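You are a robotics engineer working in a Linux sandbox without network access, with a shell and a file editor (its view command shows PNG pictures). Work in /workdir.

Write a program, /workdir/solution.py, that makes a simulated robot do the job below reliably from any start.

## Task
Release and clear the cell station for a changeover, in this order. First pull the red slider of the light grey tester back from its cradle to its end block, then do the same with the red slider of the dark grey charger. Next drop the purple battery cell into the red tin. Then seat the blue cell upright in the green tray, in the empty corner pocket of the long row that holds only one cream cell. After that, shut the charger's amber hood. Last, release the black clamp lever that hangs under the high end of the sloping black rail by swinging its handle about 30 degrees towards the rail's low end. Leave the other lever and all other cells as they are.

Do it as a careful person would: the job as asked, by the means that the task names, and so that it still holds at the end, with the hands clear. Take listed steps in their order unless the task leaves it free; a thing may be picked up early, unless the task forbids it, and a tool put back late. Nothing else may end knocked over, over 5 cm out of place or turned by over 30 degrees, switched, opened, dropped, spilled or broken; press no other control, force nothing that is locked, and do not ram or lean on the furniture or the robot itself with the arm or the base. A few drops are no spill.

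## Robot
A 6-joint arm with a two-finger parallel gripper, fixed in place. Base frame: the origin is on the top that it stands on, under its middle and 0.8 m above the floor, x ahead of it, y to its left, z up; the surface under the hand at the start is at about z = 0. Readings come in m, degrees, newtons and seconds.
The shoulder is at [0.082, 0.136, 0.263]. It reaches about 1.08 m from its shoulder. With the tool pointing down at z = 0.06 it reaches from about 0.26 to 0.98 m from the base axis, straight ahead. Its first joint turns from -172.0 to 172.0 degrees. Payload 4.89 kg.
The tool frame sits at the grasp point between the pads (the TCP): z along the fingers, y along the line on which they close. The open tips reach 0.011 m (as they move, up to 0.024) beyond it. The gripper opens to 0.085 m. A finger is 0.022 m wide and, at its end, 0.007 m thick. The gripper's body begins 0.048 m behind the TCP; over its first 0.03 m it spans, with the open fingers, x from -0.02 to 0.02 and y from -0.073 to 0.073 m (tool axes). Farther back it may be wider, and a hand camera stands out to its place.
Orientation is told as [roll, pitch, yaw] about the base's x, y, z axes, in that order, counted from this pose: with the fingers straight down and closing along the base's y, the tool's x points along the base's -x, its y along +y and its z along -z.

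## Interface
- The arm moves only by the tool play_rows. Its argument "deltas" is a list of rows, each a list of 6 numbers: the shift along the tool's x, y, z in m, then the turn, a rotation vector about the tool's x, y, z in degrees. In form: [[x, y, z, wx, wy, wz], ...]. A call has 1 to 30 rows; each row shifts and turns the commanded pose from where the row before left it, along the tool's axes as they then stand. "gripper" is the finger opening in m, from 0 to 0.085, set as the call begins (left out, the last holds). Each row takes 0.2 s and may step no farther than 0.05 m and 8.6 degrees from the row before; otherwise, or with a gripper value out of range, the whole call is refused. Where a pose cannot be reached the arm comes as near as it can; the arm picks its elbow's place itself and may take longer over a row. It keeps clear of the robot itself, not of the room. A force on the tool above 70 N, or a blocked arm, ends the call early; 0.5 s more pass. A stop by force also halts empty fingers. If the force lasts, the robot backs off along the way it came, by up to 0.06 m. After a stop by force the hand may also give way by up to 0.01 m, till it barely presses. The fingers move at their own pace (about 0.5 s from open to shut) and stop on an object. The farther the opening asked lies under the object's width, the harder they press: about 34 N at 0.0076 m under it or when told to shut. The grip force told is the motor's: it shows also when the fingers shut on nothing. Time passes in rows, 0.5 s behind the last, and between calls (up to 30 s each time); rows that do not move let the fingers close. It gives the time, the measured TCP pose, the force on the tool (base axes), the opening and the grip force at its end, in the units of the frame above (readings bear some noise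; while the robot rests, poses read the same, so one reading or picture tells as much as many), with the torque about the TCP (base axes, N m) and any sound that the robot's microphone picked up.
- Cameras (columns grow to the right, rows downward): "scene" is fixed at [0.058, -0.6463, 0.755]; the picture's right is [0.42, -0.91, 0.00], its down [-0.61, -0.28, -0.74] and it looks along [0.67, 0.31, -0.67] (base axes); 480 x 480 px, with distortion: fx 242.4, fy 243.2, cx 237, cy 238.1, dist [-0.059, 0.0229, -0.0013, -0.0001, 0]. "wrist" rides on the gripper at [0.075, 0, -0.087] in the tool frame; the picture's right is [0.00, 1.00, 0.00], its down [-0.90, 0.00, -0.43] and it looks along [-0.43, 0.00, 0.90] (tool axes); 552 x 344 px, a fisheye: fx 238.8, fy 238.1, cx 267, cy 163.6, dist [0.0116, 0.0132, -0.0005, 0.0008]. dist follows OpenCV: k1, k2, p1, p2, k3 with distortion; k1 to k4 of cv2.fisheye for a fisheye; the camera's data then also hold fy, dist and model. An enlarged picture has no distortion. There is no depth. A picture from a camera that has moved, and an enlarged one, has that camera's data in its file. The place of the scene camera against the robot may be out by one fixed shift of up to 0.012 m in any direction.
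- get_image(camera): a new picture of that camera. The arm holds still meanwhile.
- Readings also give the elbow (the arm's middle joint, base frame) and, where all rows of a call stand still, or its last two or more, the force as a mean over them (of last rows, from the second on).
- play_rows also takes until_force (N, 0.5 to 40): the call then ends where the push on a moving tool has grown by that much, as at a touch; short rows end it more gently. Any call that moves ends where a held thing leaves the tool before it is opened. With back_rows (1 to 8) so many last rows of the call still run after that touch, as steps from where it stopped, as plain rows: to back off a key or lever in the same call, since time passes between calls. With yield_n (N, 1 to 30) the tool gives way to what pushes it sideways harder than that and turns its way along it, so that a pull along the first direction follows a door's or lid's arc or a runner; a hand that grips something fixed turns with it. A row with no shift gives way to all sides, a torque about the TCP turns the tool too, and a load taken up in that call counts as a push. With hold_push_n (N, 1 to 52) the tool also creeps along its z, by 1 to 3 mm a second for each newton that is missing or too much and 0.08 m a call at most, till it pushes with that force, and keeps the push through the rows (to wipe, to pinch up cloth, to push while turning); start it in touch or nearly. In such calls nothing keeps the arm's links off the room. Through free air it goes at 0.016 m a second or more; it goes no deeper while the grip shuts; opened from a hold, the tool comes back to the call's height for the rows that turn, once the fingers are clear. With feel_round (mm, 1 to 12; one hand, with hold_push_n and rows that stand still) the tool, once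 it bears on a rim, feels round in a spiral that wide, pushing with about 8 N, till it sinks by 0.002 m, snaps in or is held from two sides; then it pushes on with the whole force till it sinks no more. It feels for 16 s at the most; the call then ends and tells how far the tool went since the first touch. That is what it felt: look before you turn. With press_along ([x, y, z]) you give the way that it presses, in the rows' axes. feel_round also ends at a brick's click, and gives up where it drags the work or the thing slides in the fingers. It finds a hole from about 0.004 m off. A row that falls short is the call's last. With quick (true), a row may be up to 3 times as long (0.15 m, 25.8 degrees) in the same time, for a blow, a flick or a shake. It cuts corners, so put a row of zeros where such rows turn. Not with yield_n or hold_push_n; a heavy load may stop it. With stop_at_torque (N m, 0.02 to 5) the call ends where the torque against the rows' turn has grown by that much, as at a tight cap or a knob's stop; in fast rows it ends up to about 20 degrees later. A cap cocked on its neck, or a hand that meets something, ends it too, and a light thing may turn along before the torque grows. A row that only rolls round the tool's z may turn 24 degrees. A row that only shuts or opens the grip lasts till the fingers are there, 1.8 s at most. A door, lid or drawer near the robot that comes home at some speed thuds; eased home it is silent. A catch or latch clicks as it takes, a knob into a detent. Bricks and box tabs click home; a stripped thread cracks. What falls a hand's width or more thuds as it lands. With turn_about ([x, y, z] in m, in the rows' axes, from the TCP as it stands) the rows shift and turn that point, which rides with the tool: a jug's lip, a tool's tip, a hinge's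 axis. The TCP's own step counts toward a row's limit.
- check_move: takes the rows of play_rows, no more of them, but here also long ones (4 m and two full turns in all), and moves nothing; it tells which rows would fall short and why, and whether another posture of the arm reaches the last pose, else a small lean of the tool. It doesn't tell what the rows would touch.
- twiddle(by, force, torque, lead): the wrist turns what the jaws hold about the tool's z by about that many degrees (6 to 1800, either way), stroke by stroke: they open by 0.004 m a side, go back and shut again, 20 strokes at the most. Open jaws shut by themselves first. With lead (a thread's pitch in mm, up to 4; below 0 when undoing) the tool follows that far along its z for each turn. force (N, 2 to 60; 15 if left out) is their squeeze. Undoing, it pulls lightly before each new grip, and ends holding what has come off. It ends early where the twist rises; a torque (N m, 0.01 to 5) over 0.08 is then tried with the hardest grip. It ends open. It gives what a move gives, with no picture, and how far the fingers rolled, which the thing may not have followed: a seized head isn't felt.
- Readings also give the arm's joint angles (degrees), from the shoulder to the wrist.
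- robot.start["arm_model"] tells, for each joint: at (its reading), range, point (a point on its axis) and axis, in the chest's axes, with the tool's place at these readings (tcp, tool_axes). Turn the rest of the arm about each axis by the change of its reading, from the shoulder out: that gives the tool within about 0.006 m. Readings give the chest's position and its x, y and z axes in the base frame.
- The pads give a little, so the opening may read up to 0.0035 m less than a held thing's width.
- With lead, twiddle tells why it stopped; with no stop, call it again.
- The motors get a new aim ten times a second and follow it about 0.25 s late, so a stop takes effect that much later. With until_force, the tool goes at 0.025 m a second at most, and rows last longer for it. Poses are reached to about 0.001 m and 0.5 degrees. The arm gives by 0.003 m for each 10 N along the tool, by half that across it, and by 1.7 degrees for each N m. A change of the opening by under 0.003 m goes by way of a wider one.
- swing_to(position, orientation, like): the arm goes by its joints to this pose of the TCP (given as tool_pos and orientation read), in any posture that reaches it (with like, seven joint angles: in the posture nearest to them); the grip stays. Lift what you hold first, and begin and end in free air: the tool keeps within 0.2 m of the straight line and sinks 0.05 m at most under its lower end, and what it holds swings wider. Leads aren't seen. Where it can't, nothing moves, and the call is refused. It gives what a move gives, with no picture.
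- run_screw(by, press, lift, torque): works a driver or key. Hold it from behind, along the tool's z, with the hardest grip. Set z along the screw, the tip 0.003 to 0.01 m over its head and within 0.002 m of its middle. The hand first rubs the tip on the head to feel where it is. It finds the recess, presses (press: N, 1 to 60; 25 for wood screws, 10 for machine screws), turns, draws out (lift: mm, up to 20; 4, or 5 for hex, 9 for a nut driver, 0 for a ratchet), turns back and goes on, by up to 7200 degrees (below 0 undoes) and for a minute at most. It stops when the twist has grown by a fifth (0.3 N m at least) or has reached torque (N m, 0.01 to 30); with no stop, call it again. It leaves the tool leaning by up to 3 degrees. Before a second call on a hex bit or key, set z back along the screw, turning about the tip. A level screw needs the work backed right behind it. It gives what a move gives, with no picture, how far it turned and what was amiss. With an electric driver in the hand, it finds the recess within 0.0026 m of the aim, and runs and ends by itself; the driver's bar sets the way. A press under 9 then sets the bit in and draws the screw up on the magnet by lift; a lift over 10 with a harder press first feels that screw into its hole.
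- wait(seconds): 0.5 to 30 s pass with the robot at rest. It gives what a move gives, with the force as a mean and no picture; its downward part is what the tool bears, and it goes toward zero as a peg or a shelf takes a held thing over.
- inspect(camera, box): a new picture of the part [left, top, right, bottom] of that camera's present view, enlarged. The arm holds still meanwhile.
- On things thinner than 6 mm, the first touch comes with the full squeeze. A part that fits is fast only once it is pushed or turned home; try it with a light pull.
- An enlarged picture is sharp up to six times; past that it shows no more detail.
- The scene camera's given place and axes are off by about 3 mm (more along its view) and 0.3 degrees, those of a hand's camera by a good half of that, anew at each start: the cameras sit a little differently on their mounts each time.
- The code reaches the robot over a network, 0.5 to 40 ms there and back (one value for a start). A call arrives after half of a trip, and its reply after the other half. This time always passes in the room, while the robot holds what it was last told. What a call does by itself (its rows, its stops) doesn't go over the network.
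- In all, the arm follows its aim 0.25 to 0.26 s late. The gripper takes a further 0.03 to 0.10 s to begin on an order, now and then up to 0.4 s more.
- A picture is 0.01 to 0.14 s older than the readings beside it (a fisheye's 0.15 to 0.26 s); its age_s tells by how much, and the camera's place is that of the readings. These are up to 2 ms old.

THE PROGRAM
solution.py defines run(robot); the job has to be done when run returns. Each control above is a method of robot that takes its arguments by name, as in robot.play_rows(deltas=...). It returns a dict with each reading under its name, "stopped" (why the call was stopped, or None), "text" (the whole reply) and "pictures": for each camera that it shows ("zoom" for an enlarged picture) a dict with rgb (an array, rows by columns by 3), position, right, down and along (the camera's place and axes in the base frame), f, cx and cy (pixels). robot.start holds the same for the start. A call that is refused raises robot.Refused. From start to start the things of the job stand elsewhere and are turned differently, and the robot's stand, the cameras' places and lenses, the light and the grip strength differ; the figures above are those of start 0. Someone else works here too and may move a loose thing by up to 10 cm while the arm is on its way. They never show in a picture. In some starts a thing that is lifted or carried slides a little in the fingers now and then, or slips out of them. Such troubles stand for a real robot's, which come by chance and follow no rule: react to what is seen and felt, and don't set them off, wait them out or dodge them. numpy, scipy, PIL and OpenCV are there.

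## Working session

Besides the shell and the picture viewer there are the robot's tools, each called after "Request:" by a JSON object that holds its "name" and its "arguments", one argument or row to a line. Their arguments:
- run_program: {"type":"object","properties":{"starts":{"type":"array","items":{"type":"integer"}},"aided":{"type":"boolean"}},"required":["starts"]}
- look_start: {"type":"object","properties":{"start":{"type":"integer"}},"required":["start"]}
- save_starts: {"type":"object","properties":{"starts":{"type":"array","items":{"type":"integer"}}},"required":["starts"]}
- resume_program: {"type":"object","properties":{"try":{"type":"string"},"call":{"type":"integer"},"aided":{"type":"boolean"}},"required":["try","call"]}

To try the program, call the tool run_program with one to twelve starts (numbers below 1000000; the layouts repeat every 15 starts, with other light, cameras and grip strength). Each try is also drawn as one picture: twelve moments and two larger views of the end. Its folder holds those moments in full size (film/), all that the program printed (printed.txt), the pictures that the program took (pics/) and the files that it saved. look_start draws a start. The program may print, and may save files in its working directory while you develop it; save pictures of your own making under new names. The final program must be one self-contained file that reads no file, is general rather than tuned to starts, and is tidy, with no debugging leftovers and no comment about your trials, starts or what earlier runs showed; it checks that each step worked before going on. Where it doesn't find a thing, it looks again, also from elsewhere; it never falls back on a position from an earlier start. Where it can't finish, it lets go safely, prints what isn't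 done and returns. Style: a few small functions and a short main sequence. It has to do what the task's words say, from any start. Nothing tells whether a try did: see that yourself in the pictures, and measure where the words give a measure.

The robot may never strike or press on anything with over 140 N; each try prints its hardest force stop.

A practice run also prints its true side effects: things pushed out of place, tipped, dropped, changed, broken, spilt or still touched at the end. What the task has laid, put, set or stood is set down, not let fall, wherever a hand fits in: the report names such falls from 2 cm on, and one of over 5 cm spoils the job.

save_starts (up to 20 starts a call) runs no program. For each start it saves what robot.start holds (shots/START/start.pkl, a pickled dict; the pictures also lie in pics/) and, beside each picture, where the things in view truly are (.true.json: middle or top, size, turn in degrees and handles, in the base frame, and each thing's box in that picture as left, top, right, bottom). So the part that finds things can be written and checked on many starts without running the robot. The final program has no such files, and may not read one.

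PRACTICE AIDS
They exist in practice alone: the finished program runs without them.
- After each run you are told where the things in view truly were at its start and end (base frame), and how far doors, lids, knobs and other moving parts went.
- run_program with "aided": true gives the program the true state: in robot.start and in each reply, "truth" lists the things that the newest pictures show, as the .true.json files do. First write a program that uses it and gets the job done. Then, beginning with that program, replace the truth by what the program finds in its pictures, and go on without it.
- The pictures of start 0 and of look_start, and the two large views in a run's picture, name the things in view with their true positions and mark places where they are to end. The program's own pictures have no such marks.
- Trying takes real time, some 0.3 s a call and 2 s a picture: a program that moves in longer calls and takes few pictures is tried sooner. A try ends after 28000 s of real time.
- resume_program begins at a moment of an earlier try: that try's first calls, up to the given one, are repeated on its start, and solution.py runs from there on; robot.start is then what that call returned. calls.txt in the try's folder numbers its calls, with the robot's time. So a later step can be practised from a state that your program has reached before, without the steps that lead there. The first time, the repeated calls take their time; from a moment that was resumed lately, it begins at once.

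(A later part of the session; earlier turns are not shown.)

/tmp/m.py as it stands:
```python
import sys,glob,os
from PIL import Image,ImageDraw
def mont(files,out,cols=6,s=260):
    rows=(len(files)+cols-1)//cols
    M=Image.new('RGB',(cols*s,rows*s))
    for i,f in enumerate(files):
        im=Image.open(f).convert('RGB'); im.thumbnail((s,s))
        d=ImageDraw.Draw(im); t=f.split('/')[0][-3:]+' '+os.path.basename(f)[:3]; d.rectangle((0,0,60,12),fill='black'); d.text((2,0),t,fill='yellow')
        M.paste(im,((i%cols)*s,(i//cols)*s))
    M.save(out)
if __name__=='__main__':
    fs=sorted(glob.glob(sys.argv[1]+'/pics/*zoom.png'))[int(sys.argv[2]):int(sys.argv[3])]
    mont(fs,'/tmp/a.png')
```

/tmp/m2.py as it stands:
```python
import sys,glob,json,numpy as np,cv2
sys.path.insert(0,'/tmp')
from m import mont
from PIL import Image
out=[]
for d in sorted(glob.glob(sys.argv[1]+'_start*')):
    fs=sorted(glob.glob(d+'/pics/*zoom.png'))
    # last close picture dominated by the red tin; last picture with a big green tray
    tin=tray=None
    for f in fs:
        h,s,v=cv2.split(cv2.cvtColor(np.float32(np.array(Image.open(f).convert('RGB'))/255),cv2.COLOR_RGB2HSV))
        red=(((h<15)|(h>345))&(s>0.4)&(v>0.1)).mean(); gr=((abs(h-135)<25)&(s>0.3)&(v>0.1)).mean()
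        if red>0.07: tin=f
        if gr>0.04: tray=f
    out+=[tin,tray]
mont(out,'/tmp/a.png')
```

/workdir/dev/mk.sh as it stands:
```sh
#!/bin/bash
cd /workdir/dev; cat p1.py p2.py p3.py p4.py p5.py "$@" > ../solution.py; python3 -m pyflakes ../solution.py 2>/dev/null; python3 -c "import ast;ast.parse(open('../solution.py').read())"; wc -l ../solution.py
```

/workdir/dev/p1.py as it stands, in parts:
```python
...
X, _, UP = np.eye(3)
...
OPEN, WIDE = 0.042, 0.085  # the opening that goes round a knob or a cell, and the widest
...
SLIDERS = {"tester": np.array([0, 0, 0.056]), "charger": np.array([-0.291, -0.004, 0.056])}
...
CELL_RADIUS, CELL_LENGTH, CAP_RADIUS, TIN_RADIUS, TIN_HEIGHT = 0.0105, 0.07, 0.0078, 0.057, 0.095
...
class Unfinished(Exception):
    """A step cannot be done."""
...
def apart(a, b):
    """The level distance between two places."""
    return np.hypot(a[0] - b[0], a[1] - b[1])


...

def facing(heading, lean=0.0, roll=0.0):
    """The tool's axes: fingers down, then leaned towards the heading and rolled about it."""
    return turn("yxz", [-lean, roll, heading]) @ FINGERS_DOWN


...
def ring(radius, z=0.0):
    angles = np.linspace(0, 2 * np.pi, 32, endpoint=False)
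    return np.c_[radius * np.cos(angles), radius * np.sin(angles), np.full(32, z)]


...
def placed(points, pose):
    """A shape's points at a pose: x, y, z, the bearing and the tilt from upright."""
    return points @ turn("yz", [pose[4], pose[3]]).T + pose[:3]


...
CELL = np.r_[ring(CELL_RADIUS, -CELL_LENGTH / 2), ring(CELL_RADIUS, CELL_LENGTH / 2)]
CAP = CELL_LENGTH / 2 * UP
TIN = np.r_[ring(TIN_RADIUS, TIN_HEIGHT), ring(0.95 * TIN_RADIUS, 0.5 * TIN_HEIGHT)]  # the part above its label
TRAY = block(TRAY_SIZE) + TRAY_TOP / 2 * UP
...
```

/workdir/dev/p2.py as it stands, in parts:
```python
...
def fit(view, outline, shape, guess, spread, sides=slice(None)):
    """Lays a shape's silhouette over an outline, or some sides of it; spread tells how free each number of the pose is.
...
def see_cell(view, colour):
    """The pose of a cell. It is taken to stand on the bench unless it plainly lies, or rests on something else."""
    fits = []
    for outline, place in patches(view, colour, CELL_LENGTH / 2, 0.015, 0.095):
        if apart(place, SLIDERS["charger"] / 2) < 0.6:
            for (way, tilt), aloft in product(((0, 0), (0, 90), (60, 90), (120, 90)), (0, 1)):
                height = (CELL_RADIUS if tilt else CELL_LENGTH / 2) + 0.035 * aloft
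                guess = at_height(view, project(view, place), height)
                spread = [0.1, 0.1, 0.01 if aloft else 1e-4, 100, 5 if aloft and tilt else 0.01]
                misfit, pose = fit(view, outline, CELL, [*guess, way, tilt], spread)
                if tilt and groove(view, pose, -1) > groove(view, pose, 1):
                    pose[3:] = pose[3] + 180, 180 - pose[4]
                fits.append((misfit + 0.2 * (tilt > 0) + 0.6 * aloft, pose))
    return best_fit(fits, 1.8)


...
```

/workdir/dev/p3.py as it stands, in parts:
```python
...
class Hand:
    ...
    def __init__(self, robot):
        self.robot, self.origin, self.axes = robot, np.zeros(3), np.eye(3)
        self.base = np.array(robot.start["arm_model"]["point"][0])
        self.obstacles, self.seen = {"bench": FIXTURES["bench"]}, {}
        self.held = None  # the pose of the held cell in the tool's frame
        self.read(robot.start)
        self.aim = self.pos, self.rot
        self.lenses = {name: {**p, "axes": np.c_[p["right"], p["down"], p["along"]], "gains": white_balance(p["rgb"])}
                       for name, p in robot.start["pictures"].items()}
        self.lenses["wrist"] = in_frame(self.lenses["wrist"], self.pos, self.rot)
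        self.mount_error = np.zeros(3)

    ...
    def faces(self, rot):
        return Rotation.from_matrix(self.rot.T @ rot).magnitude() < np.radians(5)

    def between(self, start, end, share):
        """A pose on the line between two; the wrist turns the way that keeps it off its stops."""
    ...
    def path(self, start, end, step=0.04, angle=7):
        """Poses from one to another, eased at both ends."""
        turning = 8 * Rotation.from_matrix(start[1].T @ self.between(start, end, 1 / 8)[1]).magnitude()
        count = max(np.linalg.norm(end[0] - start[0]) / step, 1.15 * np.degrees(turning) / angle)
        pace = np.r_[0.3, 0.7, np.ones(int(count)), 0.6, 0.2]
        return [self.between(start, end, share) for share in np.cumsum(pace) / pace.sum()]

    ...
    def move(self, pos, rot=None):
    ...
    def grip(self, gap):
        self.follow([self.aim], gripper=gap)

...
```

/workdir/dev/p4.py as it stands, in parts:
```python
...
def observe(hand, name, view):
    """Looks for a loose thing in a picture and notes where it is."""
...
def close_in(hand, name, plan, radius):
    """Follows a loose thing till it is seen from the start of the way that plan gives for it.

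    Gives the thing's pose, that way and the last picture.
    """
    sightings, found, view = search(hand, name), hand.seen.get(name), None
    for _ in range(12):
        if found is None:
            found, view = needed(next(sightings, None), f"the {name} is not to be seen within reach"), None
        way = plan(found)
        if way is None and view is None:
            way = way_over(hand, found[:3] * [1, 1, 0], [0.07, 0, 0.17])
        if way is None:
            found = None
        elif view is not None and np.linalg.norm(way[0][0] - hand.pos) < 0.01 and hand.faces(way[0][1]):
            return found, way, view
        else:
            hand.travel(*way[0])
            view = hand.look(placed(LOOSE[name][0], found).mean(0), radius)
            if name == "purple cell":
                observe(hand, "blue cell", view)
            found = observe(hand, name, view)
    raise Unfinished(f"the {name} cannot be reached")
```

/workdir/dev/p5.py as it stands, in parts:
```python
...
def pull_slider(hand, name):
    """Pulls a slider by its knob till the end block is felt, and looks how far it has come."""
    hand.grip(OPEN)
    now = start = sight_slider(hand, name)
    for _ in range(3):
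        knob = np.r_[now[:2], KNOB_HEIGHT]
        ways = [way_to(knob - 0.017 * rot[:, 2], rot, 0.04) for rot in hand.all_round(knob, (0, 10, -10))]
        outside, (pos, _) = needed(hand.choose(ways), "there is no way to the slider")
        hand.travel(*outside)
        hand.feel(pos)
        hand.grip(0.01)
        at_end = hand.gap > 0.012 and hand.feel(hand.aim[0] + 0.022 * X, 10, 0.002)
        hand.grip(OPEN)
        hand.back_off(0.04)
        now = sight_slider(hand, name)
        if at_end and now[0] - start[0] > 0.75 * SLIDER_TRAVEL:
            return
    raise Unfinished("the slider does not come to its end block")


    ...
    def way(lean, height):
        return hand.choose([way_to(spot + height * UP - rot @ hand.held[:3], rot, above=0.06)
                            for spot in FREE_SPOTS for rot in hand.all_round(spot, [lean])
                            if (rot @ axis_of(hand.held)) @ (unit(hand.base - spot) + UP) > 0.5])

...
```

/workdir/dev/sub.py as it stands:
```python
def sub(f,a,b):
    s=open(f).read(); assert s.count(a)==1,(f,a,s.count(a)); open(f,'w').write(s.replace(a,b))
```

```bash
cd /workdir/dev; mkdir -p bak049; cp p?.py bak049/; cat > /tmp/ed.py <<'E'
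import sys; sys.path.insert(0,'/workdir/dev')
from sub import sub
sub('p1.py','''def facing(heading''','''def turned(a, b):
    """The angle between two sets of axes."""
    return np.degrees(Rotation.from_matrix(a.T @ b).magnitude())


def facing(heading''')
sub('p1.py','''CAP = CELL_LENGTH / 2 * UP
''','''CELL_TOP = np.r_[ring(CELL_RADIUS, -0.005), ring(CELL_RADIUS, CELL_LENGTH / 2)]  # a glossy foot may look grey
CAP = CELL_LENGTH / 2 * UP
''')
sub('p2.py','''        if apart(place, SLIDERS["charger"] / 2) < 0.6:
''','''        if apart(place, SLIDERS["charger"] / 2) < 0.6:
            misfit, pose = fit(view, outline, CELL_TOP, [*place, 0, 0], [0.1, 0.1, 1e-4, 0.01, 0.01])
            fits.append((misfit + 0.6, pose))
''')
sub('p2.py','''                fits.append((misfit + 0.2 * (tilt > 0) + 0.6 * aloft, pose))
''','''                if placed(CELL, pose)[:, 2].min() > -0.008:
                    fits.append((misfit + 0.2 * (tilt > 0) + 0.6 * aloft, pose))
''')
sub('p3.py','''        self.held = None  # the pose of the held cell in the tool's frame
''','''        self.held = None  # the pose of the held cell in the tool's frame
        self.shunned = []  # the poses from which a look or a grip has failed
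''')
sub('p3.py','''        return Rotation.from_matrix(self.rot.T @ rot).magnitude() < np.radians(5)
''','''        return turned(self.rot, rot) < 5
''')
sub('p3.py','''        turning = 8 * Rotation.from_matrix(start[1].T @ self.between(start, end, 1 / 8)[1]).magnitude()
        count = max(np.linalg.norm(end[0] - start[0]) / step, 1.15 * np.degrees(turning) / angle)
''','''        turning = 8 * turned(start[1], self.between(start, end, 1 / 8)[1])
        count = max(np.linalg.norm(end[0] - start[0]) / step, 1.15 * turning / angle)
''')
sub('p3.py','''            return ((np.maximum(0.02 - room, 0) / 0.01) ** 2).sum() + (stretch / 0.04) ** 2 \\
''','''            failures = sum(apart(p, start) < 0.05 and turned(r, rot) < 50 for p, r in self.shunned)
            return ((np.maximum(0.02 - room, 0) / 0.01) ** 2).sum() + (stretch / 0.04) ** 2 + 2 * failures \\
''')
sub('p4.py','''            found = observe(hand, name, view)
''','''            found = observe(hand, name, view)
            if found is None:
                hand.shunned.append(way[0])
''')
sub('p5.py','''            hand.grip(OPEN)
        hand.move(*outside)
    raise Unfinished(f"the {name} cannot be gripped")''','''            hand.grip(OPEN)
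        hand.shunned.append(outside)
        hand.move(*outside)
    raise Unfinished(f"the {name} cannot be gripped")''')
E
python3 /tmp/ed.py && ./mk.sh && awk 'length>120' ../solution.py; cat dbg.py | head -60
cat > q7.py <<'E'


CELL_TOP = CELL * [3, 3, 1]   # test only: switches the new hypothesis off, so the change of side is exercised
E
./mk.sh dbg.py q7.py
```

```text
934 ../solution.py


# ---------------- development logging (not part of the final program)
import pickle, time, traceback
np.set_printoptions(suppress=True, precision=1, linewidth=220)
_LOG = open('log.txt', 'w'); _DATA = []; _T = {}; _H = []
def L(*a):
    print(*[np.round(x, 2) if isinstance(x, float) else x for x in a], file=_LOG, flush=True)
def _P(p):
    return None if p is None else np.r_[1000 * np.asarray(p)[:3], np.asarray(p)[3:]]
class _Spy:
    def __init__(self, robot):
        self.r = robot; self.start = robot.start; self.Refused = robot.Refused; self.n = 0
        for t in robot.start.get('truth') or []: _T[t['name']] = t
    def __getattr__(self, name):
        def call(**kw):
            r = getattr(self.r, name)(**kw); self.n += 1
            for t in r.get('truth') or []: _T[t['name']] = t
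            if name in ('play_rows', 'wait'):
                h = _H[0]; p = (r['tool_pos'] - h.origin) @ h.axes
                heard = [l for l in r['text'].split('\n') if 'heard' in l or 'felt' in l or 'feel' in l]
                L(f'  #{self.n} t{r["clock"]:.0f}', len(kw.get('deltas', [])), {k: v for k, v in kw.items() if k not in ('deltas','press_along')} or '', _P(p), 'e', _P(p - _G[0]), 'F', np.array(r['wrist_force']) @ h.axes, 'g', round(1000 * r['finger_gap'], 1), r['finger_force'], 'j', round(r['joint angles'][0]), round(r['joint angles'][-1]), (r['stopped'] or '').replace('the force on the tool changed by as much as was asked; the commanded pose now lies on the row\'s line, as far along as the tool got', 'touch'), *heard)
            if name == 'check_move' and 'every row' not in r['text']: L('  check no', r['text'][:110].replace('\n', ' '))
            return r
        return call
def _truth(name):
    h = _H[0]
    key = {'purple cell': 'purple returned cell', 'blue cell': 'blue returned cell', 'tin': 'red reject tin', 'tray': 'green finished tray pocket one', 'tester': 'red tester probe', 'charger': 'red charger probe'}[name]
    t = _T.get(key)
    if t is None: return None
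    p = (np.array(t.get('centre', t.get('top'))) - h.origin) @ h.axes
    return p + ([0.019, 0.057, 0] if name == 'tray' else 0)
def _wrap(name, show):
    f = globals()[name]
    def g(*a, **k):
        r = f(*a, **k); show(r, *a); return r
    globals()[name] = g
_bf = best_fit; _M = [0]
def best_fit(fits, limit):
    fits = list(fits); _M[0] = float(min([f[0] for f in fits], default=-1)); return _bf(fits, limit)
def _obs(r, hand, name, view):
    t = _truth(name)
    L('obs', name, _P(r), 'misfit', _M[0], '' if t is None else f'truth {_P(t)}' if r is None else f'err {_P(r[:3] - t)}')
_wrap('observe', _obs)
_wrap('see_slider', lambda r, v, near: L('slider', _P(r), _M[0]))
_wrap('see_hood', lambda r, v: L('hood', r))
_wrap('see_lever', lambda r, v: L('lever', r))
_wrap('see_empty', lambda r, *a: L('empty', r.astype(int).tolist(), _M[0]))
_wrap('see_rim', lambda r, v, t, p: L('rim', _P(r), 'shift', _P(r - p), '' if _truth('tray') is None else _P(r - _truth('tray') + [0.019, 0.057, 0])))
_wrap('see_held', lambda r, v, h: L('held', _P(r), _M[0]))
_wrap('spot_station', lambda r, h: L('spot', _P(r[0]), bearing(r[1][:, 0])))
_C = ['']
_wrap('pick_up', lambda r, h, n: (_C.__setitem__(0, n), L('picked', _P(h.held))))
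_wrap('find_station', lambda r, h: L('station', _P(h.origin), bearing(h.axes[:, 0]), 'mount', _P(h.mount_error), 'tester', _P(_truth('tester')), 'charger', _P(_truth('charger'))))
STEPS[0] = (STEPS[0][0], find_station)
_look = Hand.look
def _look2(self, point, radius, camera='wrist'):
    v = _look(self, point, radius, camera)
    who = traceback.extract_stack()[-2].name
    _DATA.append(dict(tag=f'{len(_DATA)} {who}', view={**v, 'rgb': np.uint8(np.clip(v['rgb'] * 255, 0, 255))}, pos=self.pos, rot=self.rot, held=self.held, T=dict(_T), origin=self.origin, axes=self.axes))
1025 ../solution.py
```

Request:
{"name": "run_program", "arguments": {
  "starts": [343],
  "aided": true
}}

```text
start 343: the program ran to its end; ended at 216 s after 148 calls; force stops 0; side effects: none; picture: runs/050_start343/film.png
truly, at the start (base frame, m): red tester probe middle [0.607, -0.328, 0.056], slid to 0.013 (shut 0.0, open 0.013); red charger probe middle [0.316, -0.332, 0.056], slid to 0.013 (shut 0.0, open 0.013); purple returned cell middle [0.421, -0.517, 0.035], turned 54.0 degrees; red reject tin middle [0.586, -0.112, 0.048], turned -88.0 degrees; blue returned cell middle [0.45, -0.372, 0.035], turned 0.0 degrees; green finished tray pocket one top [0.721, -0.254, 0.003], turned 0.0 degrees; amber charger hood middle [0.277, -0.268, 0.093], turned to 80.0 degrees (shut 0.0, open 80.0); left black clamp lever middle [0.914, -0.05, 0.209], turned to -0.0 degrees (shut 0.0, open 32.0); black charge dial middle [0.378, -0.253, 0.049], turned to 0.0 degrees (shut 0.0, open 90.0)
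truly, at the end (base frame, m): red tester probe middle [0.62, -0.328, 0.056], slid to 0.0001 (shut 0.0, open 0.013); red charger probe middle [0.329, -0.332, 0.056], slid to -0.0 (shut 0.0, open 0.013); red reject tin middle [0.585, -0.112, 0.048], turned -88.0 degrees; blue returned cell middle [0.721, -0.254, 0.038], turned 176.0 degrees; green finished tray pocket one top [0.721, -0.254, 0.003], turned 0.0 degrees; amber charger hood middle [0.277, -0.332, 0.073], turned to -0.0 degrees (shut 0.0, open 80.0); left black clamp lever middle [0.925, -0.05, 0.213], turned to 32.0 degrees (shut 0.0, open 32.0); new cell middle [0.833, -0.233, 0.038], turned -20.0 degrees; new cell middle [0.871, -0.233, 0.038], turned -176.0 degrees; new cell middle [0.833, -0.195, 0.038], turned -141.0 degrees; new cell middle [0.871, -0.195, 0.038], turned 136.0 degrees; new cell middle [0.909, -0.233, 0.038], turned -9.0 degrees; labelled cell middle [0.759, -0.178, 0.038], turned -71.0 degrees; new cell middle [0.947, -0.233, 0.038], turned 29.0 degrees; black infeed tray middle [0.89, -0.214, 0.013], turned 0.0 degrees; labelled cell middle [0.759, -0.14, 0.038], turned -46.0 degrees
truly, parts that move: red tester probe slides from 0 (shut) to 13 (open) mm: 13 at the start, 0.1 to 13 on the way, 0.1 at the end; red charger probe slides from 0 (shut) to 13 (open) mm: 13 at the start, -0 to 13 on the way, -0 at the end; amber charger hood turns from 0 (shut) to 80 (open) degrees: 80 at the start, -0 to 80 on the way, -0 at the end; left black clamp lever turns from 0 (shut) to 32 (open) degrees: -0 at the start, -0 to 32 on the way, 32 at the end; black charge dial turns from 0 (shut) to 90 (open) degrees: 0 at the start, 0 to 0 on the way, 0 at the end; green test button slides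 from 0 (shut) to 3 (open) mm: -0 at the start, -0 to -0 on the way, -0 at the end; orange charge button slides from 0 (shut) to 3 (open) mm: -0 at the start, -0 to -0 on the way, -0 at the end; charger contact pin slides from 0 (shut) to 4 (open) mm: -0 at the start, -0 to -0 on the way, -0 at the end
All steps are done.
```

```bash
cd /workdir/runs; grep -v '^  #' 050_start343/log.txt | cut -c1-170; python3 /tmp/m2.py 048
```

```text
 look 0 spot_station scene
spot [ 613.3 -327.8    0. ] 0.31
 look 1 survey scene
obs blue cell [-160.2  -42.2   35.    15.5   -0. ] misfit 0.47 err [ 3.4  1.2 -0. ]
obs tin None misfit -1.0 truth [-26.2 215.9  48. ]
obs tray None misfit -1.0 truth [127.1 130.2   3. ]
obs purple cell [-190.9 -190.1   35.    -3.9   -0. ] misfit 0.17 err [ 2.5 -1.9 -0. ]
 look 2 survey scene
obs tray [135.7 134.6   0.    0.1   0. ] misfit 0.97 err [ 8.6  4.4 -3. ]
obs tin [-14.  226.2  -0.    0.    0. ] misfit 0.81 err [ 12.1  10.3 -48. ]
 choose [ 32.8  24.7 168.8] head 37 lean -20 room 84
 look 3 sight_slider wrist
slider [-1.8 -0.6 56.  -0.2  0. ] 0.55
 choose [-22.3 -34.4 168.8] head -123 lean -20 room 84
 look 4 sight_slider wrist
slider [-6.8 -1.8 56.  -0.4  0. ] 0.52
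 choose [-277.3  -42.7  168.8] head -71 lean -20 room 59
 look 5 sight_slider wrist
slider [-295.3   -3.1   56.     0.2    0. ] 0.6
station [ 608.9 -328.5    0. ] -0.02 mount [-2.3 -1.5  0. ] tester [-1.9  0.5 56. ] charger [-292.9   -3.6   56. ]
 choose [ 12.  -39.2 168.8] head -73 lean -20 room 85
 look 6 sight_slider wrist
slider [-0.1  0.1 56.   0.   0. ] 0.59
 choose [-0.1  0.1 93. ] head 2 lean 0 room 8
 choose [ 30.  -28.  168.8] head -43 lean -20 room 84
 look 7 sight_slider wrist
slider [12.3  0.2 56.  -0.3  0. ] 0.52
 choose [-259.9  -30.8  168.8] head -41 lean -20 room 39
 look 8 sight_slider wrist
slider [-291.3   -4.2   56.    -0.1    0. ] 0.61
 choose [-291.    -7.1   92.7] head -86 lean -10 room 7
 choose [-277.5  -42.7  168.8] head -71 lean -20 room 59
 look 9 sight_slider wrist
slider [-278.1   -3.7   56.     0.2    0. ] 0.64
 choose [-190.9 -190.1   64. ] head -68 lean -20 room 45
 look 10 close_in wrist
obs blue cell None misfit -1.0 truth [-158.9  -43.5   35. ]
obs purple cell [-186.8 -189.3   35.    73.1    0. ] misfit 0.23 err [ 1.1 -0.7 -0. ]
 choose [-186.8 -189.3   64. ] head -67 lean -20 room 45
picked [ -9.6   0.   27.3   0.  160. ]
 choose [-21.5 229.6  76. ] head -25 lean 15 room 21
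 look 11 close_in wrist
inhand [ -9.6   0.   27.3   0.  160. ] truth [-9.1 -0.3 29.4] 33
obs tin [-20.9 215.6   0.1  -0.   -0. ] misfit 0.62 err [  2.1  -0.9 -47.9]
 choose [-28.3 219.3  76.1] head -26 lean 15 room 21
 look 12 close_in wrist
inhand [ -9.6   0.   27.3   0.  160. ] truth [-8.9 -0.4 29.1] 33
obs tin [-20.9 215.    0.1   0.   -0. ] misfit 0.62 err [  2.1  -1.6 -47.9]
 choose [-28.2 218.6  76.1] head -26 lean 15 room 21
 choose [-20.9 215.   76.1] head -26 lean 15 room 56
 look 13 close_in wrist
obs tin [-21.9 215.4   0.1  -0.   -0. ] misfit 1.3 err [  2.1  -1.1 -47.9]
 choose [-21.9 215.4  76.1] head -26 lean 15 room 56
 choose [-160.2  -42.2   64. ] head -13 lean 0 room 15
 look 14 close_in wrist
obs blue cell None misfit 2.2 truth [-158.9  -43.5   35. ]
 look 15 search scene
obs blue cell [-156.   -42.4   35.     4.5   -0. ] misfit 0.47 err [ 2.9  1.2 -0. ]
 choose [-156.   -42.4   64. ] head -178 lean 0 room 14
 look 16 close_in wrist
obs blue cell [-159.   -43.7   35.    75.6    0. ] misfit 0.31 err [-0.1 -0.2 -0. ]
 choose [-159.   -43.7   64. ] head -178 lean 0 room 11
picked [  0.4   0.   28.9   0.  180. ]
 choose [180.7 134.6 186. ] head 0 lean 0 room 42
 look 17 close_in wrist
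inhand [  0.4   0.   28.9   0.  180. ] truth [ 0.2 -0.2 28.6] 0
obs tray [131.7 130.9  -0.   -0.2   0. ] misfit 1.09 err [ 0.7 -0.7 -3. ]
 choose [176.7 130.7 186. ] head 0 lean 0 room 43
empty [[1, 1, 1, 0], [1, 1, 0, 0]] 1.09
 choose [112.9  73.9  66.9] head -2 lean 0 room 3
 look 18 put_in_tray wrist
inhand [  0.4   0.   28.9   0.  180. ] truth [ 1.   0.1 29.1] 0
 look 19 put_in_tray wrist
inhand [  0.4   0.   28.9   0.  180. ] truth [ 1.   0.1 29.1] 0
held [ -0.   -0.6  28.9  -0.  179.3] 0.06
rim [113.   74.4  26. ] shift [0.5 0.5 0. ] [ 1.  -0.1 23. ]
 choose [176.7 130.7 186. ] head 0 lean 0 room 59
 look 20 close_in wrist
obs tray [131.6 131.8  -0.   -0.    0. ] misfit 1.19 err [ 0.5  0.2 -3. ]
 choose [176.6 131.8 186. ] head 0 lean 0 room 59
empty [[1, 1, 1, 0], [1, 1, 0, 0]] 1.19
 choose [-291.   -31.6  222.3] head 0 lean 0 room 70
 look 21 sight_hood wrist
hood 80.0
 choose [-291.   -31.6  222.3] head 0 lean 0 room 70
 look 22 sight_hood wrist
hood -1.5
 look 23 sight wrist
 look 24 sight wrist
lever (4, np.float64(-0.002999999999999999))
 look 25 sight wrist
 look 26 sight wrist
lever (34, np.float64(-0.002))
cpu 14.08
```

View /tmp/a.png

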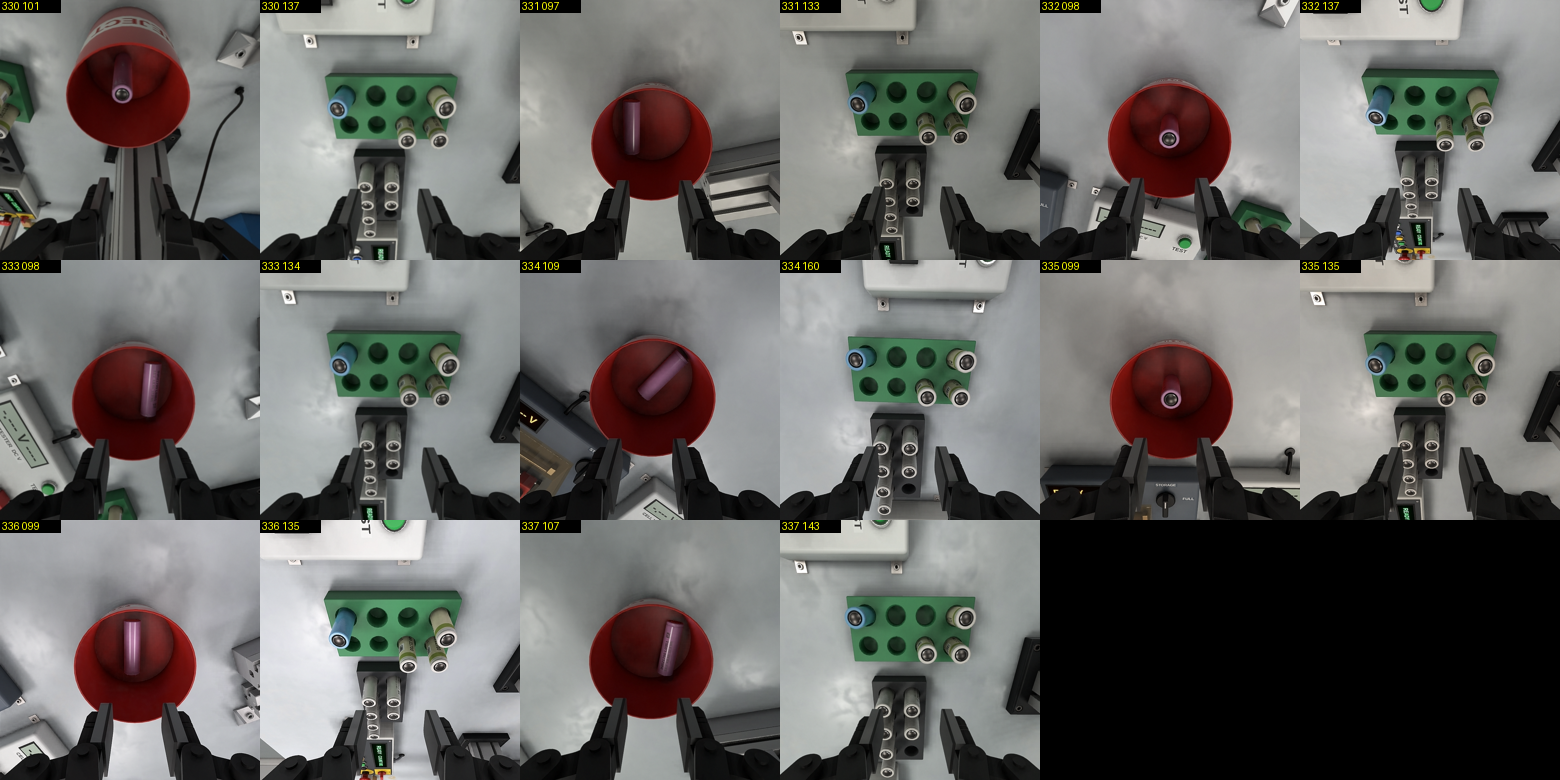

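```bash
cd /workdir/dev; ./mk.sh; python3 -m py_compile ../solution.py; grep -c "log.txt" ../solution.py
```

```text
934 ../solution.py
0
```

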